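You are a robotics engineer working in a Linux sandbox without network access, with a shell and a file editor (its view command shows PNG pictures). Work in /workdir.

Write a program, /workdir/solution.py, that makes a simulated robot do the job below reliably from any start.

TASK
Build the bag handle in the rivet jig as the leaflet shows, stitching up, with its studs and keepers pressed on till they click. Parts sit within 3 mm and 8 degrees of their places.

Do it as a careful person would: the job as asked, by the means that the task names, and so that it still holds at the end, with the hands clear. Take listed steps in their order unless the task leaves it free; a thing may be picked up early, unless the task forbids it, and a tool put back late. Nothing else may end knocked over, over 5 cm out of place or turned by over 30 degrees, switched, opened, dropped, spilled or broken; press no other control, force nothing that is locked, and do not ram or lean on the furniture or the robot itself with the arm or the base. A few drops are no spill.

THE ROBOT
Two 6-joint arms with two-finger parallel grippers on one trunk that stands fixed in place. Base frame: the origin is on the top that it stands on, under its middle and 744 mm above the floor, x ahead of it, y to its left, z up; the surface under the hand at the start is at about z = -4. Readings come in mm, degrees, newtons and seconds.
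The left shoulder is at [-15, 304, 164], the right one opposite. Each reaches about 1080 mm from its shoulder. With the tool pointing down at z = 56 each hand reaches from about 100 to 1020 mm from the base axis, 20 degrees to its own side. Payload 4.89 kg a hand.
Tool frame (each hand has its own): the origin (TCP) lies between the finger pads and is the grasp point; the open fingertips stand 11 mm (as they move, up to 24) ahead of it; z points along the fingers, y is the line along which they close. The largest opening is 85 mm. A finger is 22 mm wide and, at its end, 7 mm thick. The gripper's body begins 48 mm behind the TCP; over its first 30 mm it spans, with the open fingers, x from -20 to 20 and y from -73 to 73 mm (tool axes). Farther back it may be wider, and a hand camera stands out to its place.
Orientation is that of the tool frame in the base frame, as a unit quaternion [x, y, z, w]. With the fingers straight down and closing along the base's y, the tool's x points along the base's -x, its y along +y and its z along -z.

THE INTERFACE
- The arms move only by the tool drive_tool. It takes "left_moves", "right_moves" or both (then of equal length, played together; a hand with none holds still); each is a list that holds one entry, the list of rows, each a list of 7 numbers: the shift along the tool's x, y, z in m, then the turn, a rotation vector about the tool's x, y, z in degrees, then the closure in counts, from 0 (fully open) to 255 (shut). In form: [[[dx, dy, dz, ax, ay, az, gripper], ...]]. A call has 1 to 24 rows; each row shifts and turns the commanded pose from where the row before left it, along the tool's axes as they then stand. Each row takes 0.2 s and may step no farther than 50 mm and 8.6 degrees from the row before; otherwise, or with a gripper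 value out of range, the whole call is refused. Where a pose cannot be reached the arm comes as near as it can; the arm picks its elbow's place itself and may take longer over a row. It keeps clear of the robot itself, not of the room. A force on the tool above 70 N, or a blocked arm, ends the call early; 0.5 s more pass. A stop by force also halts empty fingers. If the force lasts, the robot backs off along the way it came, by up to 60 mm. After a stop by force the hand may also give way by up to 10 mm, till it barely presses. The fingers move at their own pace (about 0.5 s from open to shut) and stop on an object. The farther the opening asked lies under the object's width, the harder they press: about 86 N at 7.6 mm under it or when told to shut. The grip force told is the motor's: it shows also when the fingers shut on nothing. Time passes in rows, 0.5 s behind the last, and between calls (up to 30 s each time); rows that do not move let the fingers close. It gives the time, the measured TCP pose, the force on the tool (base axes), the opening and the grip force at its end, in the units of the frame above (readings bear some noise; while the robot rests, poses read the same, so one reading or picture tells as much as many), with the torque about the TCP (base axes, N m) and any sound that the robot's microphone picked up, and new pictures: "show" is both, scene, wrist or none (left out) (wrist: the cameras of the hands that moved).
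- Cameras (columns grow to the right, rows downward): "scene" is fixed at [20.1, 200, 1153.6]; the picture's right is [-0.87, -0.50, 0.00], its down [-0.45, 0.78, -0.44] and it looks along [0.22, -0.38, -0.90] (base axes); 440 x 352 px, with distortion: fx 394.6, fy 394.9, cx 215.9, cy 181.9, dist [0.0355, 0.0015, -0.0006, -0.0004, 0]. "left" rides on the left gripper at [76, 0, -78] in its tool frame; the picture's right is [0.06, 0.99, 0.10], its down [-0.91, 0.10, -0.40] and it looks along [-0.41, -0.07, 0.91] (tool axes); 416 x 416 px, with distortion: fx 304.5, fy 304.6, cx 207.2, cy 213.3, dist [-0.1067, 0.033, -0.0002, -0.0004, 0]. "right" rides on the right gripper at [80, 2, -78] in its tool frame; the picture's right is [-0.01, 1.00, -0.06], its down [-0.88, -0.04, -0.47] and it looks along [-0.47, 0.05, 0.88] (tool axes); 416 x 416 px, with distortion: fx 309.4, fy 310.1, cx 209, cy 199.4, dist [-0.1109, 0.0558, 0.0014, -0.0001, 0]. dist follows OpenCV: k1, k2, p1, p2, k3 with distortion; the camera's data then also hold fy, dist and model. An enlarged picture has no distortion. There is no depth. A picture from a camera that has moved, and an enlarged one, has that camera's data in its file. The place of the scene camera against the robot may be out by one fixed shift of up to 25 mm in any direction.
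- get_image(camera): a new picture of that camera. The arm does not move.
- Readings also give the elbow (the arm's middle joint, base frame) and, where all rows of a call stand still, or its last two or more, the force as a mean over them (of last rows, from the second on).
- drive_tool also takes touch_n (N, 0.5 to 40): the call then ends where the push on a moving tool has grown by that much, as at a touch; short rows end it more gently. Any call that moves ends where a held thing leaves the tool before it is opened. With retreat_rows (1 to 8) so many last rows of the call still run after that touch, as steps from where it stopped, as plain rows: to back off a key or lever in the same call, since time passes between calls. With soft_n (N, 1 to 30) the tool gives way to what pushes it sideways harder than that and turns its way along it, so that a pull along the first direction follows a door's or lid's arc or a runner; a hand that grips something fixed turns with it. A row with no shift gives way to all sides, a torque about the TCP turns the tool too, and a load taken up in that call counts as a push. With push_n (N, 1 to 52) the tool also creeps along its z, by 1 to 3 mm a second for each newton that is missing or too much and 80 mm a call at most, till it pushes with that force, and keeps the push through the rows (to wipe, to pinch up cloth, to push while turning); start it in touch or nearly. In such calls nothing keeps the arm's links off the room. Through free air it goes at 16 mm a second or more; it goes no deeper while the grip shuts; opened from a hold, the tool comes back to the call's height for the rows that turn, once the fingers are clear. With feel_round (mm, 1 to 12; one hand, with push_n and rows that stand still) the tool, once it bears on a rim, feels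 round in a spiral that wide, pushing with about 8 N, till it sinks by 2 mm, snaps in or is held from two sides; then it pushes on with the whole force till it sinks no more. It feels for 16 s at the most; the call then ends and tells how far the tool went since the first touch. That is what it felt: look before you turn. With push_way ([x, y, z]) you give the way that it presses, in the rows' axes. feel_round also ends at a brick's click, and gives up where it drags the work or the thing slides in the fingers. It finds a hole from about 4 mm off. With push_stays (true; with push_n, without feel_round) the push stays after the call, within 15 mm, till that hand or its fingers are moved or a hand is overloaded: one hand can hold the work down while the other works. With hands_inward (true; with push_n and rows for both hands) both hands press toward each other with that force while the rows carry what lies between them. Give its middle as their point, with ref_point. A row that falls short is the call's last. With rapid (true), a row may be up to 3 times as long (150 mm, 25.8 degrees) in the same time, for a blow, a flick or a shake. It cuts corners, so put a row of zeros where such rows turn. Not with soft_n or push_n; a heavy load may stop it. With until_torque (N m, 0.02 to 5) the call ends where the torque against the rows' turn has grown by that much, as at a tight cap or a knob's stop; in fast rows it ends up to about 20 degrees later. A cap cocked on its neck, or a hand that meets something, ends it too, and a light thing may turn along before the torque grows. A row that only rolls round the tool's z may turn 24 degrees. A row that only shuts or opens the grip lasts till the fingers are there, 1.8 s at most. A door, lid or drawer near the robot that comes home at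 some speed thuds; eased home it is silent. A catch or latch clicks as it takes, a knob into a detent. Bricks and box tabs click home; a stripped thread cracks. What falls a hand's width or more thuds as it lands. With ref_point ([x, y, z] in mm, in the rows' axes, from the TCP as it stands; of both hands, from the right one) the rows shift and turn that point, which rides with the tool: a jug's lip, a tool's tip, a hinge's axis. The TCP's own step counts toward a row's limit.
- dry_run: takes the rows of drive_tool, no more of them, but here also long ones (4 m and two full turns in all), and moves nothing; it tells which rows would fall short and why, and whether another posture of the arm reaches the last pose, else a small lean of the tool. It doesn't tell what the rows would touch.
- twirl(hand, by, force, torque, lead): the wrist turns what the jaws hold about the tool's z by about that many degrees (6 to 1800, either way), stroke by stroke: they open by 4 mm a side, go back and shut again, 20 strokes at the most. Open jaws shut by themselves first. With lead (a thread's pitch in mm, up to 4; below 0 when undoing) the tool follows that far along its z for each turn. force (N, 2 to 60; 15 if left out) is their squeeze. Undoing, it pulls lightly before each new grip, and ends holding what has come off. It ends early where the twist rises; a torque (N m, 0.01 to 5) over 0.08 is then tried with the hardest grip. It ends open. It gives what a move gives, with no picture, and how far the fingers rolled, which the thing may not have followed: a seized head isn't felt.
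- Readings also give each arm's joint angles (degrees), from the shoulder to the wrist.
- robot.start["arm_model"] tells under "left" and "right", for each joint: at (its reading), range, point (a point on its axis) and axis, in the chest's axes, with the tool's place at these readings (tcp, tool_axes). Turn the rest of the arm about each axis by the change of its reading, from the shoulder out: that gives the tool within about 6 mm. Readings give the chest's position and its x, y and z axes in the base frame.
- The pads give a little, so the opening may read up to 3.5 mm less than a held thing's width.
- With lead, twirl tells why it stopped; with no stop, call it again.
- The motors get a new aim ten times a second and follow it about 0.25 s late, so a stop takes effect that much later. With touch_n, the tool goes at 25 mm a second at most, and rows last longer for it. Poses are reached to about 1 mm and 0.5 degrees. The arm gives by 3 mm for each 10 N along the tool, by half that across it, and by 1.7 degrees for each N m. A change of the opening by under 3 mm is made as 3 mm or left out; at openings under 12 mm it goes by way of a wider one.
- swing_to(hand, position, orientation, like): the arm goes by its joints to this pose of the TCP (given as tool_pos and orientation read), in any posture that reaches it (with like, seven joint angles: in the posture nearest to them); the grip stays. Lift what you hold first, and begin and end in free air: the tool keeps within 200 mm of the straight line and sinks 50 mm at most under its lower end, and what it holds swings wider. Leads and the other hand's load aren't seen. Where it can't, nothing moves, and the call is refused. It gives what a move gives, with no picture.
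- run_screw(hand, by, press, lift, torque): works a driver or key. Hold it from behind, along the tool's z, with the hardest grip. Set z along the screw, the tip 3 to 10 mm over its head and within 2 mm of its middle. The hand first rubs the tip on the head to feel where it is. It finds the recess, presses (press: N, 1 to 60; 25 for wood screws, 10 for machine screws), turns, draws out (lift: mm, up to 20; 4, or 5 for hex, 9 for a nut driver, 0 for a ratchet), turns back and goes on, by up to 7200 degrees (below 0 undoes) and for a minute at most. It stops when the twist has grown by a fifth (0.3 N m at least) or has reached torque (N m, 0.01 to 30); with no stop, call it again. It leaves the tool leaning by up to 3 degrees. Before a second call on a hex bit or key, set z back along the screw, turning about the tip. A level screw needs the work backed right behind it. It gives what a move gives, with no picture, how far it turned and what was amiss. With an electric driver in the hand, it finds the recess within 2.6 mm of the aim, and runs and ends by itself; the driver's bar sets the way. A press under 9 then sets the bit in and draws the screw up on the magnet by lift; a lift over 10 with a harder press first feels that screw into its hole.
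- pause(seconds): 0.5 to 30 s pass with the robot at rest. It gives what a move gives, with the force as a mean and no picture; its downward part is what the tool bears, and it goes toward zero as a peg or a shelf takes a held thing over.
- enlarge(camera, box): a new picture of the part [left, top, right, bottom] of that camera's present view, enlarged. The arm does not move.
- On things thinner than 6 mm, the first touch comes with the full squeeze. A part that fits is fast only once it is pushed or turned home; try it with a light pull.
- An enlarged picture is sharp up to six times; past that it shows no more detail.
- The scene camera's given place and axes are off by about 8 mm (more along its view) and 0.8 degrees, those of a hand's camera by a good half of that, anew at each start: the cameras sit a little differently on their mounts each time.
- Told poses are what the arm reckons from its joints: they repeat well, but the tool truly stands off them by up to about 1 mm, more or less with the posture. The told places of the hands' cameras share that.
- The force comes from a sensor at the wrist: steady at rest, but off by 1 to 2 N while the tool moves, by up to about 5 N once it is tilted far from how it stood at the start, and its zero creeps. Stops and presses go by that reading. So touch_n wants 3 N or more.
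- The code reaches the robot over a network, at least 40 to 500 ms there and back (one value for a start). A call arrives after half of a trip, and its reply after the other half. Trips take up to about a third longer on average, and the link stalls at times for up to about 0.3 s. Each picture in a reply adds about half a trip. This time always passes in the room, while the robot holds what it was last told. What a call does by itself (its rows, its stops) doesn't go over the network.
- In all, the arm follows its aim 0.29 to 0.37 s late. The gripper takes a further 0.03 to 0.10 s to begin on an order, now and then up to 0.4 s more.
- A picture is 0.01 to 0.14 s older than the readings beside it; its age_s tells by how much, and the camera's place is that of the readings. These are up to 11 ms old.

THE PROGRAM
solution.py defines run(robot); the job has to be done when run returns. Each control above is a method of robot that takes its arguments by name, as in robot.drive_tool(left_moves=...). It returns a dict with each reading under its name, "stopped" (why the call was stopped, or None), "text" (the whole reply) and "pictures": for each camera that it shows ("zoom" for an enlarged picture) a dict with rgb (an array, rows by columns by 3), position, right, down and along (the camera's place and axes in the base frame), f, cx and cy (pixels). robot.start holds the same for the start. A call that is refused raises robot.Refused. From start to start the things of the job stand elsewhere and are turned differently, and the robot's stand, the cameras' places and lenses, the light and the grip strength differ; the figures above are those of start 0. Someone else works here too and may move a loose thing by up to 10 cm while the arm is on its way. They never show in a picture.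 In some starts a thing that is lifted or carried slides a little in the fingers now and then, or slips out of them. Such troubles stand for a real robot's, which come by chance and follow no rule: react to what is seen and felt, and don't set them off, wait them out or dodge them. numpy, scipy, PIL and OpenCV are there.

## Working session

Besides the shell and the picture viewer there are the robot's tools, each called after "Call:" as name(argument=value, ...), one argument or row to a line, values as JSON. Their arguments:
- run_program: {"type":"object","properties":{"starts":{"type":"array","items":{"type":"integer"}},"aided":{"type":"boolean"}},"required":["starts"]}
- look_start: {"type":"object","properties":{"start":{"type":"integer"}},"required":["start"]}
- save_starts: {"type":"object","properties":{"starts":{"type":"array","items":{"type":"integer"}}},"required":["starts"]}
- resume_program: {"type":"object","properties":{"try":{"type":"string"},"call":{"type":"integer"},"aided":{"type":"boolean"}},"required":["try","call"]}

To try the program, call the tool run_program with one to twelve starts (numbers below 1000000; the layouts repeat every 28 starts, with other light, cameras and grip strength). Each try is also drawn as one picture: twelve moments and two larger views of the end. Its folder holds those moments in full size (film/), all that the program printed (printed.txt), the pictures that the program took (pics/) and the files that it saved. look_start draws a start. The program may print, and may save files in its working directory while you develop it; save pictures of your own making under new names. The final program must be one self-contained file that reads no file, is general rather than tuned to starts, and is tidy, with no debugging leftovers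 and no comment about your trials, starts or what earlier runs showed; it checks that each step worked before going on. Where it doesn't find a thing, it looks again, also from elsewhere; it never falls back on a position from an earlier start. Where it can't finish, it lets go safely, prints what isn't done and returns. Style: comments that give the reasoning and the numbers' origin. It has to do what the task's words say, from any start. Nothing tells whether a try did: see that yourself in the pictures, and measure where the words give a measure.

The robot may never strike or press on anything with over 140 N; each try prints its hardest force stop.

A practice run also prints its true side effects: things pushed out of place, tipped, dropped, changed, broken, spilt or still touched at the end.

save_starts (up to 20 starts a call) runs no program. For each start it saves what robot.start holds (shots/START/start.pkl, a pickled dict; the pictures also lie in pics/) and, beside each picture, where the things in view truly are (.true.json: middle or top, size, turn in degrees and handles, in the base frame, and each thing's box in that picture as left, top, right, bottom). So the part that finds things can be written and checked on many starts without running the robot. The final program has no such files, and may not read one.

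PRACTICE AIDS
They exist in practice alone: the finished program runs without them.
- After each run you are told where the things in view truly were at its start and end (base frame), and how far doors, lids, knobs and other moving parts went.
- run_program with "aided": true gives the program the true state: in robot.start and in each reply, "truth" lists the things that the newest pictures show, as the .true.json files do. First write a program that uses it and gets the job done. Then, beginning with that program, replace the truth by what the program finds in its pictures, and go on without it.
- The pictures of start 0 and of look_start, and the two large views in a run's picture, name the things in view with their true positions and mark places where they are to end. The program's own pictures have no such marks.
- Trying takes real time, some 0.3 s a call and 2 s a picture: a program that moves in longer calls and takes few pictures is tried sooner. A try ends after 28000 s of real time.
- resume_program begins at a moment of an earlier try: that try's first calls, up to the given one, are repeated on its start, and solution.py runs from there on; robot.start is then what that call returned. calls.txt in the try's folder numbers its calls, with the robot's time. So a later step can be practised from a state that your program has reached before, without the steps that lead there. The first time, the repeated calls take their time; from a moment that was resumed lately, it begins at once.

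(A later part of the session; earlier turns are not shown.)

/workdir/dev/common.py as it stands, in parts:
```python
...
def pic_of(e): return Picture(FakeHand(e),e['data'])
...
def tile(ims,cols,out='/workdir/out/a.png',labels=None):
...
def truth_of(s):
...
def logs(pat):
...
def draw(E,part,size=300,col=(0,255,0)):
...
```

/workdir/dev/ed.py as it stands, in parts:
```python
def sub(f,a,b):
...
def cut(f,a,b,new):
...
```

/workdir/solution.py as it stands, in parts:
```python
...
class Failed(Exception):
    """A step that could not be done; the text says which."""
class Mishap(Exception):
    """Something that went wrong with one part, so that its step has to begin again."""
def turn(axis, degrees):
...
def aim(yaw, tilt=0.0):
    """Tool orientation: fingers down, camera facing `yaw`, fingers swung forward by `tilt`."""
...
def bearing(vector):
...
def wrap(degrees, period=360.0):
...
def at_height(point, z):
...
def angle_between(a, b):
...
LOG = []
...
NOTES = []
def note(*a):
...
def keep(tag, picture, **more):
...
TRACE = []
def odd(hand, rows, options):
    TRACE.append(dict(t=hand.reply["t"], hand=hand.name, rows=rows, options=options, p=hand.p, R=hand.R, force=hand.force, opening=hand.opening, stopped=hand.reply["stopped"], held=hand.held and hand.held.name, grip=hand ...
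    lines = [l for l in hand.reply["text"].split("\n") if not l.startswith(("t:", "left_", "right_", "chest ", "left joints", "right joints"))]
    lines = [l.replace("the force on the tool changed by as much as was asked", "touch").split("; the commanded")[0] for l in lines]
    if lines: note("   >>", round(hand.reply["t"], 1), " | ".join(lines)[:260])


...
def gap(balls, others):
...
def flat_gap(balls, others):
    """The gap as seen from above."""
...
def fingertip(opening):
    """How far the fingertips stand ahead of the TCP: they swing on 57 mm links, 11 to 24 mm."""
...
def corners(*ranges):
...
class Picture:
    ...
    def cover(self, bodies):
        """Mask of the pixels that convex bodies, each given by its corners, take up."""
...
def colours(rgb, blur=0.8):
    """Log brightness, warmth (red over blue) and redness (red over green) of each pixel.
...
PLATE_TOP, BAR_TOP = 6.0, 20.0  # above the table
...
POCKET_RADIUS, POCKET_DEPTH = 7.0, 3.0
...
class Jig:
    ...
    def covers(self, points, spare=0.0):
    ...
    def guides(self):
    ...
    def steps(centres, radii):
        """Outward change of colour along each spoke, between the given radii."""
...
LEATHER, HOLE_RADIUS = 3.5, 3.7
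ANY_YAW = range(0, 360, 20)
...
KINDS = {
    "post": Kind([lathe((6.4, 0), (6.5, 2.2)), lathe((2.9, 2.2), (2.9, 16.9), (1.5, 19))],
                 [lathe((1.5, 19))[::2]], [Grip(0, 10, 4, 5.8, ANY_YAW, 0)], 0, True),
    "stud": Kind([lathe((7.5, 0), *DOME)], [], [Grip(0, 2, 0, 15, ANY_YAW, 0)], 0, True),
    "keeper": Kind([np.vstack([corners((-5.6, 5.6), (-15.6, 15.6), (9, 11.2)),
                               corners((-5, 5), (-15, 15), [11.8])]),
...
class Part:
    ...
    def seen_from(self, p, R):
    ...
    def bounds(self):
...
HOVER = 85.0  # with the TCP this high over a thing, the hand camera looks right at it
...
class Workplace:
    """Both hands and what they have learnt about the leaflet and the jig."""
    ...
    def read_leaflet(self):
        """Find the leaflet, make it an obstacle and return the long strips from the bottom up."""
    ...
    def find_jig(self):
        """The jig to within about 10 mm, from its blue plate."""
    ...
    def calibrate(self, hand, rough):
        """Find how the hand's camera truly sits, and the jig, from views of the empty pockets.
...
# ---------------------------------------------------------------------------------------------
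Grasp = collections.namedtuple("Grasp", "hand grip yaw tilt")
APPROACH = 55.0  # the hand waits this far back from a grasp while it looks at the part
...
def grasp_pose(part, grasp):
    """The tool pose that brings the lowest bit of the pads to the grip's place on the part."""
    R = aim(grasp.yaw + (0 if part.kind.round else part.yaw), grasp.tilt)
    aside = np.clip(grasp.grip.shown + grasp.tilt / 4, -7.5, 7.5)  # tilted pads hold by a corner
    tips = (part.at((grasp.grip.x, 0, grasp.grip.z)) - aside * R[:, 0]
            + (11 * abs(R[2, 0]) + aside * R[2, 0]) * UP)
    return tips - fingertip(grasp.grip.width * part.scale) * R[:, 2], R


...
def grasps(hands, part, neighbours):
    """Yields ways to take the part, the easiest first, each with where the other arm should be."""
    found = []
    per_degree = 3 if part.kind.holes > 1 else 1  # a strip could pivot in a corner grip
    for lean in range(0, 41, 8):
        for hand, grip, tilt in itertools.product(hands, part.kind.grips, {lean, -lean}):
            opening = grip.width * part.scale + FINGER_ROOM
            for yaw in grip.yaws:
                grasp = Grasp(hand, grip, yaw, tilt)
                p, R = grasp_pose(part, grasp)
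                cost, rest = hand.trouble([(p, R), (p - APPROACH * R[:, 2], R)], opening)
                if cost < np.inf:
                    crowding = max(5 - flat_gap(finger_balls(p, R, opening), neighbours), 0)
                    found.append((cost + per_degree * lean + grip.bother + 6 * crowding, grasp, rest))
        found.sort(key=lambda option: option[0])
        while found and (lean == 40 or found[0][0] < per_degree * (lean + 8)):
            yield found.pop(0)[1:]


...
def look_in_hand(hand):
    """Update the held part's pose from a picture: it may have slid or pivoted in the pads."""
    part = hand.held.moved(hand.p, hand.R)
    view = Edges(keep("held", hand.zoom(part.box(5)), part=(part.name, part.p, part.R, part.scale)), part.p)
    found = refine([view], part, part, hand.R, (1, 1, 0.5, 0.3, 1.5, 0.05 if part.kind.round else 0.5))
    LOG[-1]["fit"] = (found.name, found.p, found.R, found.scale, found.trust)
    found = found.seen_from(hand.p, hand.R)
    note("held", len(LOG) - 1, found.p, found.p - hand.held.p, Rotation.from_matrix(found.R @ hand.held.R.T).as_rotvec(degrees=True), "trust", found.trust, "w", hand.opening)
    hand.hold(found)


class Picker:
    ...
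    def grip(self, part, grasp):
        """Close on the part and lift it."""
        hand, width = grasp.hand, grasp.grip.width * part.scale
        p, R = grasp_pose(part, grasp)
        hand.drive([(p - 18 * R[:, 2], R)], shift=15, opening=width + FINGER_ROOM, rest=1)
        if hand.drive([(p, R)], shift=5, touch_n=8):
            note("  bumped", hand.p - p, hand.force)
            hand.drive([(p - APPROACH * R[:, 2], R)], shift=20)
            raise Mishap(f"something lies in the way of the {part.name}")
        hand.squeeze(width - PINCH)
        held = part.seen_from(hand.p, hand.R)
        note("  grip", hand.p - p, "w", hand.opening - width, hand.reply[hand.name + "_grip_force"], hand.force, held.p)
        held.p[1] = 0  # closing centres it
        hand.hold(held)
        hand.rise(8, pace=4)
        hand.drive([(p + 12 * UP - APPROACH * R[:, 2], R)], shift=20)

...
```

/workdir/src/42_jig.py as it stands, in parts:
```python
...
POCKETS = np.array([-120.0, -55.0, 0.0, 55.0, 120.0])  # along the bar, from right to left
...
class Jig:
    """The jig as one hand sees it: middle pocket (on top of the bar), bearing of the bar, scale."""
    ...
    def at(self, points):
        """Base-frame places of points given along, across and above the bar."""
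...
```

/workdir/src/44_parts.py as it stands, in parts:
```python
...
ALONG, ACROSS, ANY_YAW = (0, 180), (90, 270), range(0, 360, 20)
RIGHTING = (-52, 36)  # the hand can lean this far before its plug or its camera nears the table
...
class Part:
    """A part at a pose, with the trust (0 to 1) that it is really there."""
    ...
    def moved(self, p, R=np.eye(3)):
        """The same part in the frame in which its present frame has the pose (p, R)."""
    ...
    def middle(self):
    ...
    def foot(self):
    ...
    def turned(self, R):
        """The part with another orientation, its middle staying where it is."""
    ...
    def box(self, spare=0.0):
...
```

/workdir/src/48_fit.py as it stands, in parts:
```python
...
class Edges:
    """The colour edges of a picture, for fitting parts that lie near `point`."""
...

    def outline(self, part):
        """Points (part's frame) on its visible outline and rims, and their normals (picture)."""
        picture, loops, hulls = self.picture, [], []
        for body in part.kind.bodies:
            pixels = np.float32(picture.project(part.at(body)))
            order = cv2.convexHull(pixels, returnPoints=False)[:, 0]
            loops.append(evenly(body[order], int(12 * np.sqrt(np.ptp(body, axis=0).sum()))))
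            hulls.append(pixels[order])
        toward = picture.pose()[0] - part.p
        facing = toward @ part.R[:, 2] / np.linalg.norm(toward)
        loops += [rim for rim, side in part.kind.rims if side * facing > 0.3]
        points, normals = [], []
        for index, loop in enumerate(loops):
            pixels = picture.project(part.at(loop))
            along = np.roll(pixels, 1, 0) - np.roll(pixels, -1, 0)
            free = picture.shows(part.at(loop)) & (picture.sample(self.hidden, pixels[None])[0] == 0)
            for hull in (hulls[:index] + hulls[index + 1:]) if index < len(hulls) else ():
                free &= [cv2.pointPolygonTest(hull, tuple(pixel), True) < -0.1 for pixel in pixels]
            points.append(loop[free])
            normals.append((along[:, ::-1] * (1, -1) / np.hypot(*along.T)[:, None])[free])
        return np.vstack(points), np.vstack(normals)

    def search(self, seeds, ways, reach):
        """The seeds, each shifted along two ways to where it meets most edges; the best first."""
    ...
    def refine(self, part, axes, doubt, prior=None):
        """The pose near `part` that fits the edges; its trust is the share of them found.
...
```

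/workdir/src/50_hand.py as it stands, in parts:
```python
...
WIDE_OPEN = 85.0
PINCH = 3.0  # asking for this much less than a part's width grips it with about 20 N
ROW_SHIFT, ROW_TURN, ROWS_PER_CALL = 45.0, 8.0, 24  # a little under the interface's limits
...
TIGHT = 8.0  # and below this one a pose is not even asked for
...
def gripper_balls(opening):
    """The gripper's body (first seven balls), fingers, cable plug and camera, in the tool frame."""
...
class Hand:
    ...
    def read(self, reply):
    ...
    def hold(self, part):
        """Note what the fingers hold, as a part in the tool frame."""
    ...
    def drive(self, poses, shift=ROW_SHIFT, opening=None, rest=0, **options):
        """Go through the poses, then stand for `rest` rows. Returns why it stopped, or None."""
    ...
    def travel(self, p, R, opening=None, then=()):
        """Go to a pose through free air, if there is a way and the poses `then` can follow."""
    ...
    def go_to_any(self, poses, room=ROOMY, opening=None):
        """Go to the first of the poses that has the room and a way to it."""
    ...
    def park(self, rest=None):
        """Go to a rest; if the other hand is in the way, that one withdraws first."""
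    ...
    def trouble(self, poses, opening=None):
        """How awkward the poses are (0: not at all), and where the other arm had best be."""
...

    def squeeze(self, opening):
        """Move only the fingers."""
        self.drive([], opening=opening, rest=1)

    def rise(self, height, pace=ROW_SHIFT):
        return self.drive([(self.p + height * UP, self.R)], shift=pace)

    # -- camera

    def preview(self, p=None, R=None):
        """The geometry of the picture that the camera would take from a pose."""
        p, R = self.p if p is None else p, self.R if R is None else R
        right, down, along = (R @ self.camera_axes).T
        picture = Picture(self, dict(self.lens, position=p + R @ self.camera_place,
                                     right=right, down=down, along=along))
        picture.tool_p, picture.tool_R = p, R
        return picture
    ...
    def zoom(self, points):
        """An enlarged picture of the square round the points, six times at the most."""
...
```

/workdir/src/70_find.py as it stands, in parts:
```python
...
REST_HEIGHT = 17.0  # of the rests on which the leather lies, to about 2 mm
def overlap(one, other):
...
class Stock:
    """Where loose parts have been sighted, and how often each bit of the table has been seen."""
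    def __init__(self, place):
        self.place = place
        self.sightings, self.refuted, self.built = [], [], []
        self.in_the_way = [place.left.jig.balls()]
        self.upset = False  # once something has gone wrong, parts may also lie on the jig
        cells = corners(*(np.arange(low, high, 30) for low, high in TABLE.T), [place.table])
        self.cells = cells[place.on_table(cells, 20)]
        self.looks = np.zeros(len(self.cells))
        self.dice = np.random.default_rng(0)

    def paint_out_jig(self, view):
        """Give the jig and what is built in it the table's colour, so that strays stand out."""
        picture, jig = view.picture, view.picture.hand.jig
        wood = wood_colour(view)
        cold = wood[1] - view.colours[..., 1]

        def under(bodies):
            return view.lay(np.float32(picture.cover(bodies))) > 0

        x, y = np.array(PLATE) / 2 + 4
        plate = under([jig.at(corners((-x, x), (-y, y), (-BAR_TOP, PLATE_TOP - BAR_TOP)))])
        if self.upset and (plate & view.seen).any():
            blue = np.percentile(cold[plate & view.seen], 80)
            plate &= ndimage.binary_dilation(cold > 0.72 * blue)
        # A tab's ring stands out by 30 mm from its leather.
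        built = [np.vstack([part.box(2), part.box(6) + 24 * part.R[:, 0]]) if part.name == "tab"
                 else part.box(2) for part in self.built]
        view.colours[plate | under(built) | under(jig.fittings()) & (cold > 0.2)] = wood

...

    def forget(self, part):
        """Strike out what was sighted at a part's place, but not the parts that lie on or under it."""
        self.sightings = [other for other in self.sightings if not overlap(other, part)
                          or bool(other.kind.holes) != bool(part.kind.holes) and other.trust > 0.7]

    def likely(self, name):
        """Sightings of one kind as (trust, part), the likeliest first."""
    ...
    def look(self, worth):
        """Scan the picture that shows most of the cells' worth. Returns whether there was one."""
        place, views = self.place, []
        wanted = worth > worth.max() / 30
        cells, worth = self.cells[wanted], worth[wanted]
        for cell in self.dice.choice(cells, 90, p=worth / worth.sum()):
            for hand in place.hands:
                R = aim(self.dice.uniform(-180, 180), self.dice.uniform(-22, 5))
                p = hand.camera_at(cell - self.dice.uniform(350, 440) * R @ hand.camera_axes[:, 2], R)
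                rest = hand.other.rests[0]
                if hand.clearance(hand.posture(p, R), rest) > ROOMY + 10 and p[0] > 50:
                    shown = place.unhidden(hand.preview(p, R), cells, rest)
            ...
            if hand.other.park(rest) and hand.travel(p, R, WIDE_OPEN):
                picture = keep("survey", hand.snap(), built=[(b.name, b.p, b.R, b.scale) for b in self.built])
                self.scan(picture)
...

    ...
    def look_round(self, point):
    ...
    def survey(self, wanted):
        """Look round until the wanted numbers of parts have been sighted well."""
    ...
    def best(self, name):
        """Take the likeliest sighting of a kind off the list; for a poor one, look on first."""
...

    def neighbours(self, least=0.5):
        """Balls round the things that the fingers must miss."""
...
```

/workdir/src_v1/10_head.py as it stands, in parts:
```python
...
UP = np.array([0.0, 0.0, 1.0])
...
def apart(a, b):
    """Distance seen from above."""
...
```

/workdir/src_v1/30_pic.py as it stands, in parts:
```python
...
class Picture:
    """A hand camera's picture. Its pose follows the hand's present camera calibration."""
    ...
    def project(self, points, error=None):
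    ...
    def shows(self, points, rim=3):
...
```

View /workdir/runs/019_start0/film.png

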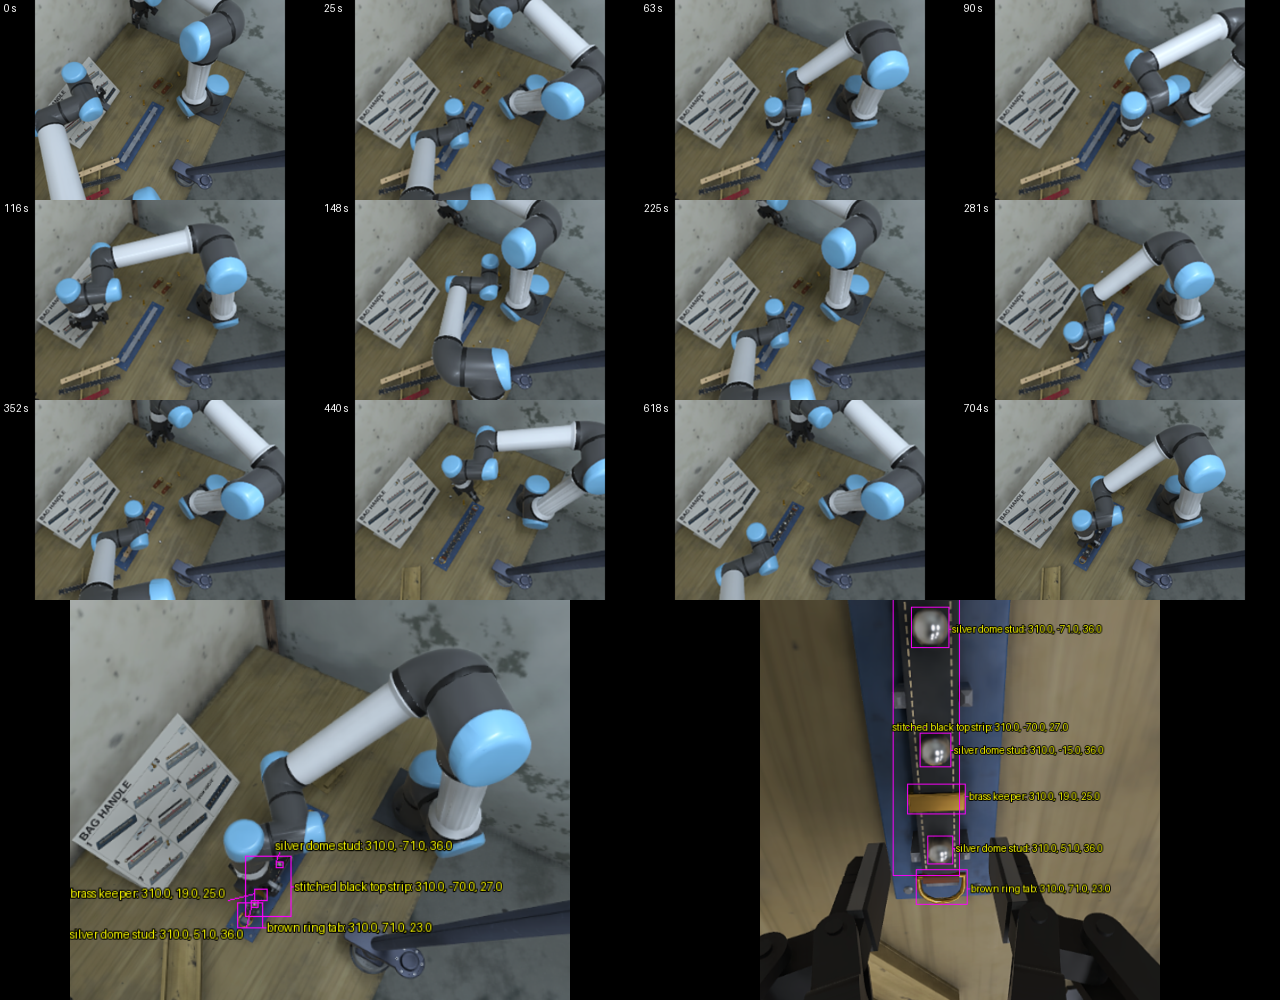

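```bash
cd /workdir && cat > dev/st1.py <<'EOF'
exec(open('/workdir/dev/common.py').read())
names=collections.Counter(t['name'] for s in range(28) for t in truth_of(s)); print(names)
rows=[];empty=[]
for s,log in logs('019_*'):
    for i,e in enumerate(log):
        if e['tag']=='hover' and e['part'][0]=='post':
            jig=Jig(e['jig']+np.array([0,0,.8,0,0])); part=Part(*e['part'])
            if part.p[2]>jig.table+10:
                part=part.moved(0.8*UP)
                E=Edges(pic_of(e),part.p)
                seed=E.search([part],np.eye(3)[:2],(3,3))[0]
                f=E.refine(seed,np.eye(3),(3,3,0.7,5,5,1))
                tip=f.at((0,0,19))-part.at((0,0,19))
                rows.append((f.trust,apart(f.p,part.p),np.hypot(*tip[:2]),f.slant,f.p[2]-part.p[2]))
        if e['tag']=='calib' and i%3==0:
            last=[x for x in log if x['hand']==e['hand']][-1]
            e=dict(e,error=last['error']); jig=Jig(last['jig']+np.array([0,0,.8,0,0])); P=pic_of(e)
            for x in POCKETS:
                part=Part('post',jig.at((x,0,-2)),np.eye(3),jig.scale)
                if P.shows(part.box(3)).all():
                    E=Edges(P,part.p); f=E.refine(E.search([part],np.eye(3)[:2],(3,3))[0],np.eye(3),(3,3,.7,5,5,1)); empty.append(f.trust)
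rows=np.array(rows); print(len(rows)); print(np.percentile(rows,(0,10,50,90,100),axis=0)); print(len(empty),np.percentile(empty,(0,10,50,90,100)))
EOF
python3 dev/st1.py; grep -h -A2 "^PLACE" runs/019_*/notes.txt | grep -E "^PLACE|felt" | python3 -c "
import sys,re,collections
d=collections.defaultdict(list);k=None
for l in sys.stdin:
    v=re.search(r'\[(.*?)\]',l)[1].split()
    if l.startswith('PLACE'): k=l.split()[1]; d[k].append(round(float(v[2])-.8,1))
    else: d[k+' felt'].append(round(float(v[2])-.8,1))
for k in d: print(k,sorted(d[k]))"
```

```text
Counter({'silver dome stud': 127, 'brass rivet post': 121, 'brown ring tab': 56, 'brass keeper': 56, 'beige lining strip': 28, 'red core strip': 28, 'stitched black top strip': 28, 'leaflet': 22, 'leather rest': 16, 'tab rest': 13})
40
[[ 0.66  0.07  0.13  0.12 -0.36]
 [ 0.77  0.24  0.24  0.26 -0.31]
 [ 0.83  0.48  0.64  0.82 -0.08]
 [ 0.88  0.63  1.03  2.9   0.2 ]
 [ 0.89  0.91  1.24  3.39  0.29]]
134 [0.24 0.43 0.54 0.75 0.84]
post [-1.0, -0.6, -0.4, -0.4, -0.3, -0.3, -0.2, -0.1, 0.0, 0.0, 0.2, 0.2, 0.2, 0.2, 0.2, 0.2, 0.3, 0.5, 0.5, 0.8, 0.8, 1.1, 1.7, 1.7, 2.1, 2.2, 2.2, 2.3, 2.4, 2.4, 2.4, 2.4, 2.4, 2.6, 2.6, 2.7, 2.9, 3.0, 3.6, 4.3]
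post felt [-4.3, -4.2, -3.5, -2.5, -2.4, -1.7, -1.6, -1.1, -0.9, -0.9, -0.5, -0.5, -0.4, -0.4, -0.3, -0.2, -0.1, -0.1, -0.1, -0.0, -0.0, 0.1, 0.1, 0.1, 0.2, 0.2, 0.2, 0.3, 0.3, 0.3, 0.4, 0.4, 0.4, 0.4, 0.5, 0.6, 0.8, 0.9, 1.1, 1.1]
beige [-0.6, -0.4, -0.1, 0.2, 0.2, 0.4, 1.7]
core [-1.9, 0.1, 0.3, 0.7, 0.8, 1.2, 1.3]
tab [0.3, 0.4, 0.6, 0.6, 0.8, 0.9, 1.0, 1.1, 1.1, 1.2, 1.6, 2.2, 2.3]
black [-1.2, -0.4, 0.1, 0.1, 0.2, 2.5]
stud [1.4, 1.9, 2.0, 2.3, 2.4, 2.5, 2.5, 2.7, 2.7, 2.8, 2.9, 3.0, 3.0, 3.2, 3.2, 3.3, 4.7, 4.8, 5.0, 5.1, 5.1, 5.2, 5.3, 5.3, 5.4, 5.7, 5.8, 6.3, 6.5]
stud felt [1.6, 1.6, 1.8, 1.9, 1.9, 2.1, 2.1, 2.1, 2.2, 2.2, 2.7, 3.2, 3.3]
keeper [1.9, 2.1, 2.2, 2.2, 2.3, 2.3, 2.5, 2.5, 4.1]
```

```bash
cd /workdir && cat > dev/st2.py <<'EOF'
exec(open('/workdir/dev/common.py').read())
out=[];pos=[]
for s,log in logs('019_*'):
    n=0
    for i,e in enumerate(log):
        if e['tag']=='hover' and e['part'][0]=='post' and e['part'][1][2]>Jig(e['jig']).table+10 and n<1:
            n+=1; f=Part(*e['fit']); pos.append((f.trust,draw(Edges(pic_of(e),f.p),f,195)))
        if e['tag']=='calib' and i%3==0:
            last=[x for x in log if x['hand']==e['hand']][-1]
            e=dict(e,error=last['error']); jig=Jig(last['jig']+np.array([0,0,.8,0,0])); P=pic_of(e)
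            for x in POCKETS:
                part=Part('post',jig.at((x,0,-2)),np.eye(3),jig.scale)
                if P.shows(part.box(3)).all():
                    E=Edges(P,part.p); f=E.refine(E.search([part],np.eye(3)[:2],(3,3))[0],np.eye(3),(3,3,.7,5,5,1))
                    u,v=np.int32(P.project(f.middle())*3).clip(98,1248-98); out.append((f.trust,draw(E,f,1248)[v-97:v+98,u-97:u+98]))
out.sort(key=lambda o:-o[0]); out=out[:24:3]+pos
tile([o[1] for o in out],8,labels=[round(o[0],2) for o in out])
EOF
python3 dev/st2.py
```

```text
(no output)
```

View /workdir/out/a.png

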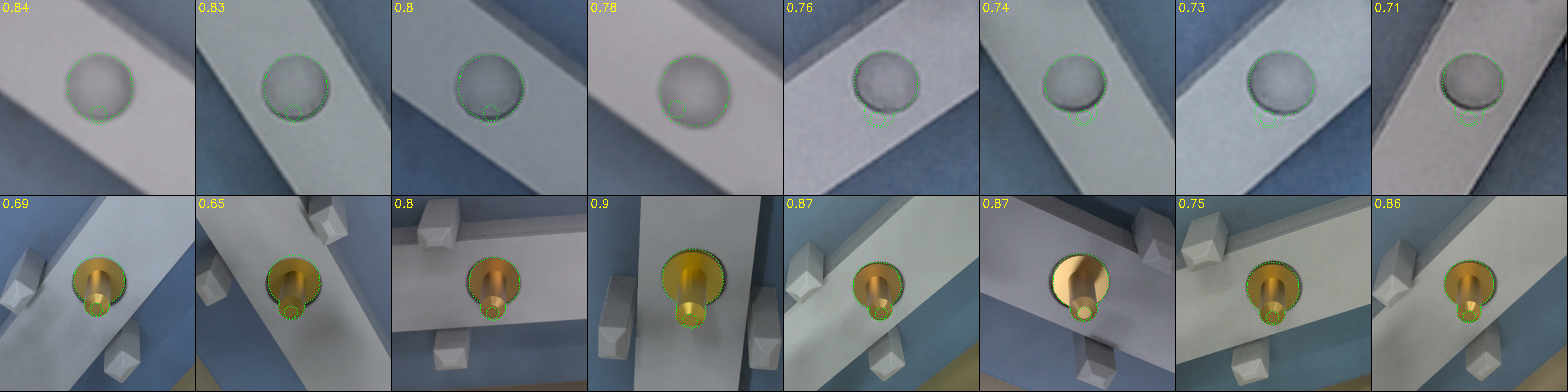

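```bash
cd /workdir && cat > src/80_take.py <<'EOF'
# ---------------------------------------------------------------------------------------------
# Picking up and setting down
# ---------------------------------------------------------------------------------------------
Grasp = collections.namedtuple("Grasp", "hand grip yaw tilt")
APPROACH = 55.0  # the hand waits this far back from a grasp while it looks at the part
FINGER_ROOM = 12.0  # the fingers come down this much wider than the part
RELEASE = 8.0  # and open by this much to let go
SEEN, CLEARLY_SEEN = 0.55, 0.78  # a true fit finds 0.65 to 1 of its edges


def grasp_pose(part, grasp):
    """The tool pose that brings the lowest bit of the pads to the grip's place on the part."""
    grip, level = grasp.grip, part.R @ turn("y", -part.lie)
    R, width = aim(grasp.yaw, grasp.tilt), grip.width * part.scale
    aside = np.clip(grip.shown + grasp.tilt / 4, -7.5, 7.5)  # tilted pads hold by a corner
    height = part.seen_from(part.p, level).foot() + 11 * abs(R[2, 0]) + aside * R[2, 0]
    tips = part.scale * np.array([grip.x, 0, grip.z]) - aside * R[:, 0] + height * UP
    p, R = part.p + level @ (tips - fingertip(width) * R[:, 2]), level @ R
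    return p + max(grasp.hand.jig.table + 0.3 - lowest_tip(p, R, width), 0) * UP, R


def lowest_tip(p, R, opening):
    half = opening / 2 + 7
    return (corners((-11, 11), (-half, half), [fingertip(opening)]) @ R.T + p)[:, 2].min()


def pose_for(held, goal):
    """The tool pose that brings a held part to the goal."""
    R = goal.R @ held.R.T
    return goal.p - R @ held.p, R


def crowding(p, R, opening, neighbours):
    """0 if fingers and hand stay 5 mm off the neighbours; more, the nearer they come."""
    half = opening / 2 + 4
    pads = corners((-8, -3, 3, 8), (-half, half), fingertip(opening) - np.arange(4, 30, 6), [4])
    balls = np.vstack([pads, np.delete(gripper_balls(round(opening)), (7, 10), 0)])
    balls[:, :3] = balls[:, :3] @ R.T + p
    room = gap(balls, neighbours)
    return 6 * max(5 - room, 0) + 30 * max(-room, 0)


def grasps(hands, part, neighbours):
    """Yields ways to take the part, the easiest first, each with where the other arm should be."""
    found = []
    per_degree = 3 if part.kind.holes > 1 else 1  # a strip could pivot in a corner grip
    for lean in range(0, 41, 8):
        for hand, grip, tilt in itertools.product(hands, part.kind.lies[part.lie], {lean, -lean}):
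            opening = grip.width * part.scale + FINGER_ROOM
            for yaw in () if grip.tilt and lean else grip.yaws:
                grasp = Grasp(hand, grip, yaw, grip.tilt + tilt)
                p, R = grasp_pose(part, grasp)
                cost, rest = hand.trouble([(p, R), (p - APPROACH * R[:, 2], R)], opening)
                if cost < np.inf:
                    cost += per_degree * lean + grip.bother + crowding(p, R, opening, neighbours)
                    found.append((cost, grasp, rest))
        found.sort(key=lambda option: option[0])
        while found and (lean == 40 or found[0][0] < per_degree * (lean + 8)):
            yield found.pop(0)[1:]


def fit_as_expected(view, part):
    """The fit of a part that lies the way it was sighted, some millimetres from that place."""
    strip = part.kind.holes > 1
    turns = range(-3, 4) if strip else [0] if part.kind.round and not part.lie else range(-15, 16, 3)
    level = turn("z", part.yaw)
    seed = view.search([part.turned(turn("z", angle) @ part.R) for angle in turns],
                       level.T[:2], (45, 6) if strip else (9, 9))[0]
    return view.refine(seed, level, (9, 9, 3 if part.kind.holes else 0.3, 0.05, 0.05,
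                                     9 if len(turns) > 1 else 0.05))


def stray_poses(part, jig):
    """All the ways in which a part might lie where it was sighted, if it was moved or fell."""
    kind, on_jig = part.kind, jig.covers(part.box(), 15).any()
    if kind.holes > 1:
        ways = itertools.product(part.yaw + np.arange(-4, 5, 2), range(-12, 13, 4))
    elif kind.holes:
        ways = itertools.product(part.yaw + np.r_[-24:25:8, 156:205:8], (-20, -10, 0, 10, 20))
    else:
        ways = [(yaw, lie) for lie in kind.lies
                for yaw in range(0, 360 if lie % 180 else 1 if kind.round else 180, 12)]
    grounds = [0, REST_HEIGHT / 2, REST_HEIGHT] if kind.holes else [0, PLATE_TOP]
    grounds += [BAR_TOP + LEATHER / 2, BAR_TOP + 3 * LEATHER] * on_jig.item()
    for (yaw, lie), ground in itertools.product(ways, grounds):
        pose = part.turned(turn("z", yaw) @ turn("y", lie))
        yield pose.moved((jig.table + ground * jig.scale - pose.foot()) * UP)


def inspect(hand, part, upset):
    """The part as a close-up of its sighting shows it."""
    view = Edges(keep("hover", hand.zoom(part.box(14)), part=(part.name, part.p, part.R, part.scale)), part.middle())
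    found = fit_as_expected(view, part)
    first = found.trust
    if upset or found.trust < CLEARLY_SEEN:
        seeds = view.search(stray_poses(part, hand.jig), turn("z", part.yaw).T[:2],
                            (45 if part.kind.holes > 1 else 18, 18))
        doubt = (9, 9, 3, 3, 4, 9) if part.kind.holes else (9, 9, 0.6, 1, 2, 9)
        strays = [view.refine(seed, turn("z", seed.yaw), doubt) for seed in seeds[:10]]
        # Among so many poses one is bound to fit a little better by chance.
        found = max(found, *strays, key=lambda fit: fit.trust + 0.08 * (fit is found))
    if part.name == "post" and hand.jig.covers(found.p) and not view.brassy(found):
        found.trust = 0.0
    LOG[-1]["fit"] = (found.name, found.p, found.R, found.scale, found.trust)
    note("inspect", len(LOG) - 1, part.name, found.p, found.p - part.p, "yaw", wrap(found.yaw - part.yaw), "slant", found.slant, "trust", first, found.trust)
    return found


def look_in_hand(hand):
    """Update the held part's pose from a picture: it may have slid or pivoted in the pads."""
    part = hand.held.moved(hand.p, hand.R)
    view = Edges(keep("held", hand.zoom(part.box(8)), part=(part.name, part.p, part.R, part.scale)), part.middle())
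    found = view.refine(part, hand.R, (1, 1, 0.5, 0.3, 1.5, 0.5))
    first = found.trust
    if found.trust < CLEARLY_SEEN:
        pivot = hand.p + (fingertip(hand.opening) - 3) * hand.R[:, 2]
        swung = [part.seen_from(pivot, hand.R).moved(pivot, hand.R @ turn("y", angle))
                 for angle in range(-15, 16, 3)]
        slid = [view.refine(seed, hand.R, (3, 1, 1.5, 0.3, 5, 0.5), prior=part)
                for seed in view.search(swung, hand.R.T[::2], (7, 3))[:5]]
        found = max(found, *slid, key=lambda fit: fit.trust + 0.08 * (fit is found))
    LOG[-1]["fit"] = (found.name, found.p, found.R, found.scale, found.trust)
    found = found.seen_from(hand.p, hand.R)
    note("held", len(LOG) - 1, found.p, found.p - hand.held.p, Rotation.from_matrix(found.R @ hand.held.R.T).as_rotvec(degrees=True), "trust", first, found.trust, "w", hand.opening)
    if found.trust > SEEN:
        hand.hold(found)


def let_go(hand):
    hand.hold(None)
    hand.squeeze(hand.opening + RELEASE)
    hand.back_off(24, pace=7)


class Picker:
    """Takes loose parts from the table, and puts them back."""

    def __init__(self, place, stock):
        self.place, self.stock = place, stock
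        self.hand = place.left  # the hand that last went for a part
        self.vacated = []  # parts as they lay before they were taken: these places are free

    def hover(self, part, goals):
        """Bring a hand over the part, for a grasp that also suits one of the goals, or return None."""
        for grasp, rest in itertools.islice(
                grasps(self.place.hands, part, self.stock.neighbours(part)), 60):
            hand, (p, R) = grasp.hand, grasp_pose(part, grasp)
            suits = part.lie or any(hand.trouble([pose_for(part.seen_from(p, R), goal)])[0] < 40
                                    for goal in goals)
            opening = max(grasp.grip.width * part.scale + FINGER_ROOM, 34)  # to see past the fingers
            if suits and hand.other.park(rest) \
                    and hand.travel(p - APPROACH * R[:, 2], R, opening, then=[(p, R)]):
                note("hover", part.name, round(part.trust, 2), part.p, hand.name, grasp.grip.x, grasp.grip.width, grasp.grip.shown, grasp[2:], "t", hand.reply["t"])
                self.hand = hand
                return grasp
        note("no grasp", part.name, part.p)
        return None

    def find(self, name, goals):
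        """A part of this kind and a grasp, with that hand right over it."""
        for _ in range(25):
            part = sighting = self.stock.best(name)
            for _ in range(3):  # a part that lies otherwise than sighted needs another grasp
                grasp = self.hover(part, goals)
                if grasp is None:
                    break
                expected, part = part, inspect(grasp.hand, part, self.stock.upset)
                if part.trust < SEEN or self.stock.is_built(part):
                    break
                if part.lie == expected.lie and np.linalg.norm(part.p - expected.p) < 15 \
                        and angle_between(part.R, expected.R) < 20:
                    return part, grasp
            self.stock.refuted.append(sighting)
            if grasp and sighting.trust > 0.6:
                self.stock.upset = True  # someone may have moved it
                self.stock.look_round(sighting.p)
        raise Failed(f"no {name} was found within reach")

    def grip(self, part, grasp):
        """Close on the part and lift it."""
        hand, width = grasp.hand, grasp.grip.width * part.scale
        p, R = grasp_pose(part, grasp)
        if hand.drive([(p - 18 * R[:, 2], R)], 5, width + FINGER_ROOM, rest=1, touch_n=8) \
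                or hand.drive([(p, R)], 5, touch_n=6):
            note("  bumped", hand.p - p, hand.force)
            # A touch near the end is the ground that the part lies on.
            if np.linalg.norm(hand.p - p) > 3:
                half = hand.opening / 2 + 4
                tips = corners([0], (-half, half), [fingertip(hand.opening) + 4]) @ R.T + hand.p
                self.stock.in_the_way.append(np.c_[tips, (6, 6)])
                raise Mishap(f"something lies in the way of the {part.name}")
        hand.squeeze(width - PINCH)
        held = part.seen_from(hand.p, hand.R)
        note("  grip", hand.p - p, "w", hand.opening - width, hand.reply[hand.name + "_grip_force"], hand.force, held.p)
        if abs(hand.opening - width) > PINCH / 2:
            raise Mishap(f"the fingers did not close on the {part.name} as planned")
        hand.hold(held.moved((0, -held.middle()[1], 0)))  # closing centres it
        hand.rise(8, pace=4)
        hand.drive([(p + 40 * UP - 27 * R[:, 2], R)], shift=20)

    def take(self, name, goals):
        """Pick up a part of this kind, the right way up. Returns the hand that holds it."""
        for _ in range(8):
            part, grasp = self.find(name, goals)
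            self.stock.forget(part)
            self.stock.last_seen = part
            self.grip(part, grasp)
            if not grasp.hand.jig.covers(part.box(), 10).any():
                self.vacated.append(part)
            if not part.lie:
                return grasp.hand
            self.set_down(RIGHTING[1] if grasp.grip.tilt else grasp.tilt)
        raise Failed(f"the {name} could not be stood upright")

    def set_down(self, tilt):
        """Put the held part where a part lay before, with the hand leaning by `tilt`."""
        hand, held = self.hand, self.hand.held
        neighbours, options = self.stock.neighbours(), []
        for free in self.vacated:
            if free.kind.holes != held.kind.holes or flat_gap(free.balls(), neighbours) < 5:
                continue
            for yaw in free.yaw + np.array(ALONG if held.kind.holes else ANY_YAW):
                R = aim(yaw, tilt)
                load = held.moved(np.zeros(3), R)
                p = at_height(free.middle() - load.middle(),
                              free.foot() - min(load.foot(), lowest_tip(0, R, hand.opening)))
                cost, rest = hand.trouble([(p, R), (p + APPROACH * UP, R)])
                # Near the jig both hands reach it from all sides.
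                cost += crowding(p, R, 45, neighbours) + apart(p, hand.jig.middle) / 30
                options.append((cost, rest, p, R))
        for cost, rest, p, R in sorted(options, key=lambda option: option[0])[:30]:
            if cost < np.inf and hand.other.park(rest) \
                    and hand.travel(p + APPROACH * UP, R, then=[(p, R)]):
                break
        hand.drive([(at_height(hand.p, hand.jig.table + 10), hand.R)], 3, touch_n=4)
        part = held.moved(hand.p, hand.R)
        note("set down", part.name, part.p, part.slant, "tilt", tilt, len(options), hand.reply["t"])
        let_go(hand)
        self.stock.expect(part)


EOF
cat > src/90_build.py <<'EOF'
# ---------------------------------------------------------------------------------------------
# Building
# ---------------------------------------------------------------------------------------------
KIT = {"post": 5, "beige": 1, "black": 1, "core": 1, "tab": 2, "stud": 5, "keeper": 2}
OVER_POSTS = 34.0  # a part is brought over the bar this high: the posts stand 17 mm above it
# A part that has found its seat stops less than this above it (a stud or keeper rests on its
# catch, 2.5 mm high); one that has missed the post stops 4.7 mm high or more.
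FOUND_SEAT = 4.0
# Where a part ends on the jig, from how far above that it is let down slowly, and its possible turns.
Seat = collections.namedtuple("Seat", "name along up lead yaws")


def seats(bottom, top):
    """The leaflet's steps."""
    return ([Seat("post", x, -POCKET_DEPTH, 7, ANY_YAW) for x in POCKETS]
            + [Seat(bottom, 0, 0, 22, ALONG), Seat("core", 0, LEATHER, 18, ALONG),
               Seat("tab", POCKETS[0], LEATHER, 18, (180,)), Seat("tab", POCKETS[4], LEATHER, 18, (0,)),
               Seat(top, 0, 2 * LEATHER, 15, ALONG)]
            + [Seat("stud", x, 3 * LEATHER, 11, ANY_YAW) for x in POCKETS]
            + [Seat("keeper", x, 3 * LEATHER - 9, 13, ALONG) for x in (-87.5, 87.5)])


def seated(jig, seat):
    """The poses in which the part may sit."""
    return [Part(seat.name, jig.at((seat.along, 0, seat.up)), turn("z", jig.yaw + yaw), jig.scale)
            for yaw in seat.yaws]


def carry(hand, seat):
    """Bring the held part over its seat. Returns the pose in which it is to sit."""
    options, over = [], (OVER_POSTS - seat.up) * UP
    for goal in seated(hand.jig, seat):
        p, R = pose_for(hand.held, goal)
        cost, rest = hand.trouble([(p, R), (p + over, R)])
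        options.append((cost + crowding(p, R, hand.opening + RELEASE, hand.jig.guides()), goal, rest))
    for cost, goal, rest in sorted(options, key=lambda option: option[0]):
        p, R = pose_for(hand.held, goal)
        if cost < np.inf and hand.other.park(rest) and hand.travel(p + over, R, then=[(p, R)]):
            return goal
    raise Mishap(f"there is no way to the jig with the {seat.name} held like this")


def lower(hand, seat, goal):
    """Let the held part down into its seat, feeling for it if need be."""
    for radius in (2, 3, 4):
        look_in_hand(hand)
        p, R = pose_for(hand.held, goal)
        if not hand.drive([(p + seat.lead * UP, R)], 5, rest=1, touch_n=8):
            hand.drive([(p - UP, R)], 1.5, touch_n=5)
        note("PLACE", seat.name, hand.p - p, hand.force)
        # A pocket is too shallow to tell by height alone whether the post is in it.
        if seat.name == "post" or FOUND_SEAT - 0.5 < hand.p[2] - p[2] < seat.lead:
            hand.drive([], rest=1, push_n=8, feel_round=radius)
            note("  felt", hand.p - p, hand.force)
            if seat.name == "keeper" and not hand.snapped:  # nothing centres it along the handle
                along = goal.R[:, 0]
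                hand.drive([(hand.p + UP + (p - hand.p) @ along * along, R)], rest=1)
        if hand.snapped or hand.p[2] - p[2] < FOUND_SEAT:
            return
        hand.drive([(p + (OVER_POSTS - seat.up) * UP, R)], 5)
    raise Mishap(f"the {seat.name} does not go into its seat")


def press_home(hand, goal):
    """Press a stud or keeper with the shut fingertips, harder and harder, until it clicks."""
    top = goal.at((0, 0, goal.bounds()[1][2])) + fingertip(0) * UP
    R = aim(bearing(-hand.R[:, 0]))
    hand.drive([(top + 14 * UP, R)])
    hand.squeeze(0)
    touched = hand.drive([(top - 4 * UP, R)], 1.5, touch_n=4)
    note("  top", hand.p - top, hand.force)
    if touched and hand.p[2] - top[2] < 6:
        for force in (12, 22, 36, 52, 52):
            hand.drive([], rest=6, push_n=force)
            note("  press", force, hand.p - top, hand.force)
            if hand.snapped:
                break
    height = hand.p[2] - top[2]
    hand.rise(45, pace=10)
    if not hand.snapped and abs(height) > 1.5:
        raise Mishap(f"the {goal.name} did not click on")


def sits(hand, seat):
    """Whether a picture, from one side or another, shows the part in its seat."""
    goal, facing = seated(hand.jig, seat)[0], bearing(-hand.R[:, 0])
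    for yaws in ((0, 30, -30), (180, 150, 210), (90, -90, 60, -60)):
        if not hand.go_to_any(((goal.p + HOVER * UP, aim(facing + yaw)) for yaw in yaws), TIGHT, 45):
            continue
        view = Edges(keep("check", hand.zoom(goal.box(8)), part=(goal.name, goal.p, goal.R, goal.scale)), goal.middle())
        lean = 5 if seat.name == "post" else 0.3
        found = view.refine(view.search([goal], goal.R.T[:2], (3, 3))[0], goal.R,
                            (3, 3, 0.7, lean, lean, 2))
        LOG[-1]["fit"] = (found.name, found.p, found.R, found.scale, found.trust)
        note("check", len(LOG) - 1, seat.name, (found.p - goal.p) @ goal.R, "turn", angle_between(found.R, goal.R), found.slant, "trust", found.trust)
        # A post with one side up on its pocket's rim leans by 9 degrees.
        if found.trust > SEEN and apart(found.p, goal.p) < 2.2 and found.slant < 5.5 \
                and (seat.name != "post" or view.brassy(found)):
            return True
    return False


class Builder:
    """Works through the leaflet's steps, beginning a step again when something goes wrong."""

    def __init__(self, place, order):
        self.stock = Stock(place)
        self.picker = Picker(place, self.stock)
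        self.steps = seats(*order)

    def to_do(self):
        return [seat for seat in self.steps if seat not in self.stock.built]

    def check_posts(self, hand):
        """Something that fell or was fetched from the jig may have knocked a post over."""
        hand.other.park()
        fallen = [seat for seat in self.stock.built if not sits(hand, seat)]
        for seat in fallen:
            self.stock.expect(self.stock.built.pop(seat))
        if fallen:
            raise Mishap("a post no longer stands in its pocket")

    def fit(self, seat):
        hand = self.picker.take(seat.name, seated(self.picker.hand.jig, seat))
        hand.snapped = False
        look_in_hand(hand)
        if self.stock.upset and seat == self.steps[len(POCKETS)]:
            self.check_posts(hand.other)
        goal = self.stock.last_seen = carry(hand, seat)
        lower(hand, seat, goal)
        if seat.name == "keeper":  # wedge it, so that it stays upright under the fingertips
            hand.drive([], rest=5, push_n=12)
        let_go(hand)
        if seat.name in ("stud", "keeper"):
            press_home(hand, goal)
        elif not sits(hand, seat):
            raise Mishap(f"the {seat.name} is not seen in its seat")
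        self.stock.built[seat] = goal

    def recover(self):
        """Get the hand free after a mishap, and see where the part has got to."""
        hand, self.stock.upset = self.picker.hand, True
        if hand.held:
            try:
                return self.picker.set_down(-np.degrees(np.arcsin(hand.held.R[0, 2])))
            except Mishap as mishap:
                print(f"{mishap}".capitalize())
        if hand.opening < WIDE_OPEN - RELEASE:
            let_go(hand)
        self.stock.expect(self.stock.last_seen)
        self.stock.look_round(hand.p)

    def build(self):
        self.stock.survey(KIT)
        mishaps = collections.Counter()
        while self.to_do():
            seat = self.to_do()[0]
            try:
                self.fit(seat)
            except Mishap as mishap:
                note("MISHAP", mishap, self.picker.hand.p, self.picker.hand.reply["t"])
                print(f"{mishap}; trying again".capitalize())
                mishaps[seat] += 1
                self.recover()
                if mishaps[seat] > 6:
                    raise Failed(mishap) from None


EOF
cat > /tmp/e.py <<'EOF'
exec(open('/workdir/dev/ed.py').read())
sub('48_fit.py','''    def outline(self, part):''','''    def brassy(self, part):
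        """Whether the part is of a much warmer colour than the grey or blue around it."""
        warmth = colours(self.picture.rgb)[..., 1]
        inside = self.picture.cover([part.at(body) for body in part.kind.bodies])
        around = self.picture.cover([part.box(3)]) & ~inside
        return inside.any() and np.percentile(warmth[inside], 70) > np.percentile(warmth[around], 30) + 0.4

    def outline(self, part):''')
sub('50_hand.py','''    # -- camera
''','''    def back_off(self, distance, pace):
        """Draw the fingers back along their own length."""
        return self.drive([(self.p - distance * self.R[:, 2], self.R)], shift=pace)

    # -- camera
''')
sub('50_hand.py','PINCH = 3.0  # asking for this much less than a part\'s width grips it with about 20 N','PINCH = 4.0  # asking for this much less than a part\'s width grips it with about 40 N')
sub('70_find.py','''        self.sightings, self.refuted, self.built = [], [], []
''','''        self.sightings, self.refuted = [], []
        self.built = {}  # the parts that are in place, by their seats
        self.last_seen = None  # the part being worked on, where it last was
''')
sub('70_find.py','else part.box(2) for part in self.built]','else part.box(2) for part in self.built.values()]')
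sub('70_find.py','''    def forget(self, part):''','''    def expect(self, part):
        """Note where a part should have come to rest."""
        settled = part.turned(turn("z", part.yaw) @ turn("y", part.lie))
        if not part.kind.holes and not self.place.left.jig.covers(part.p):
            settled = settled.moved((self.place.table - settled.foot()) * UP)
        settled.trust = 0.6
        self.sightings.append(settled)

    def is_built(self, part):
        return any(other.name == part.name and np.linalg.norm(other.middle() - part.middle()) < 9
                   for other in self.built.values())

    def forget(self, part):''')
cut('70_find.py','    def neighbours(self, least=0.5):',None,'''    def neighbours(self, of=None):
        """Balls round the things that the fingers must miss when they go for a part."""
        loose = [part for name in KINDS for trust, part in self.likely(name)
                 if trust > 0.5 and not (of and overlap(of, part))]
        return np.vstack(self.in_the_way + [part.balls() for part in (*loose, *self.built.values())])


''')
EOF
python3 /tmp/e.py
cat > dev/main_y.py <<'EOF'
def run(robot):
    global QUIET
    QUIET = True
    place, builder = Workplace(robot), None
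    try:
        order = place.read_leaflet()
        rough = place.find_jig()
        for hand in place.hands:
            place.calibrate(hand, rough)
            rough = hand.jig
        builder = Builder(place, order)
        builder.build()
        print("built", round(place.left.reply["t"]))
    except (Failed, robot.Refused) as reason:
        print("FAILED", reason, builder and [s.name for s in builder.to_do()])
    finally:
        try:
            for hand in place.hands:
                hand.park()
        finally:
            pickle.dump(LOG, open('log.pkl', 'wb')); pickle.dump(TRACE, open('trace.pkl', 'wb')); open('notes.txt', 'w').write('\n'.join(NOTES) + '\n')
EOF
dev/mk.sh dev/main_y.py && python3 -m pyflakes solution.py 2>&1 | head; python3 -c "
import numpy as np
print(23.9 - 57.0 + np.sqrt(57.0 ** 2 - (0 / 2 - 6.3) ** 2))"
```

```text
python3.13: No module named pyflakes
23.550772280702404
```

```bash
cd /workdir && sed -i 's/for b in self.built\])/for b in self.built.values()])/' src/70_find.py && cat > dev/in1.py <<'EOF'
exec(open('/workdir/dev/common.py').read())
QUIET=True
class H(FakeHand):
    def __init__(s,e,dz):
        super().__init__(e); s.e=e; s.jig=Jig(e['jig']+np.array([0,0,dz,0,0])); s.other=s; s.reply={'t':0}
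    def zoom(s,pts): return Picture(s,s.e['data'])
res=collections.defaultdict(list); ims=[];lab=[]
for s,log in logs(sys.argv[1]):
    for i,e in enumerate(log):
        if e['tag']=='hover':
            dz=.8*(s<'020'); h=H(e,dz); part=Part(*e['part']).moved(dz*UP*0)
            if h.jig.covers(part.p) and s<'020':
                if part.name=='post': res['brassy'].append(Edges(h.zoom(0),part.p).brassy(Part(*e['fit'])))
                continue
            t=time.time(); a=inspect(h,part,False); b=inspect(h,part,True); t=time.time()-t
            res[part.name].append((a.trust,b.trust,t))
            if a.trust<.7 or np.linalg.norm(a.p-b.p)>.5:
                print(s,i,part.name,round(a.trust,2),round(b.trust,2),b.p-a.p,round(b.slant)); ims.append(draw(Edges(h.zoom(0),b.p),b,260)); lab.append(f'{s[9:]}:{i}')
for k,v in res.items(): print(k,len(v),np.min(v,0),np.mean(v,0))
tile(ims,6,labels=lab)
EOF
time python3 dev/in1.py '019_start[0358]'
```

```text
019_start3 44 post 0.42 0.42 [0. 0. 0.] 104
019_start3 46 post 0.46 0.46 [0. 0. 0.] 104
019_start3 65 tab 0.84 0.93 [ 0.43 -0.54 -0.52] 4
019_start8 49 beige 0.84 1.0 [-0.14 -0.11  0.66] 3
019_start8 51 beige 0.87 1.0 [-0.4   0.18  2.02] 3
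019_start8 53 beige 0.85 1.0 [-0.44  0.21  2.24] 3
019_start8 55 beige 0.85 1.0 [-0.2  -0.08  0.66] 4
019_start8 57 beige 0.86 1.0 [-0.43  0.19  2.21] 4
019_start8 59 beige 0.88 1.0 [-0.41  0.27  2.43] 3
019_start8 61 beige 0.87 1.0 [-0.27  0.01  1.11] 3
019_start8 63 beige 0.85 1.0 [-0.12 -0.08  0.67] 4
019_start8 65 beige 0.85 1.0 [-0.34  0.11  1.39] 3
019_start8 67 beige 0.88 1.0 [-0.24  0.03  1.14] 3
019_start8 69 beige 0.89 1.0 [-0.43  0.3   2.7 ] 3
019_start8 71 beige 0.87 1.0 [-0.38  0.25  2.32] 3
post 22 [0.42 0.42 0.33] [0.89 0.89 0.37]
brassy 20 True 1.0
beige 16 [0.84 1.   0.76] [0.9  1.   0.82]
core 3 [0.95 0.95 0.71] [0.96 0.96 0.73]
tab 6 [0.84 0.86 1.02] [0.87 0.89 1.04]
black 2 [0.97 0.97 0.79] [0.97 0.97 0.8 ]
stud 11 [0.72 0.72 0.37] [0.86 0.86 0.51]
keeper 3 [0.92 0.92 0.74] [0.93 0.93 0.75]
real	0m40.279s
user	0m40.095s
sys	0m0.324s
```

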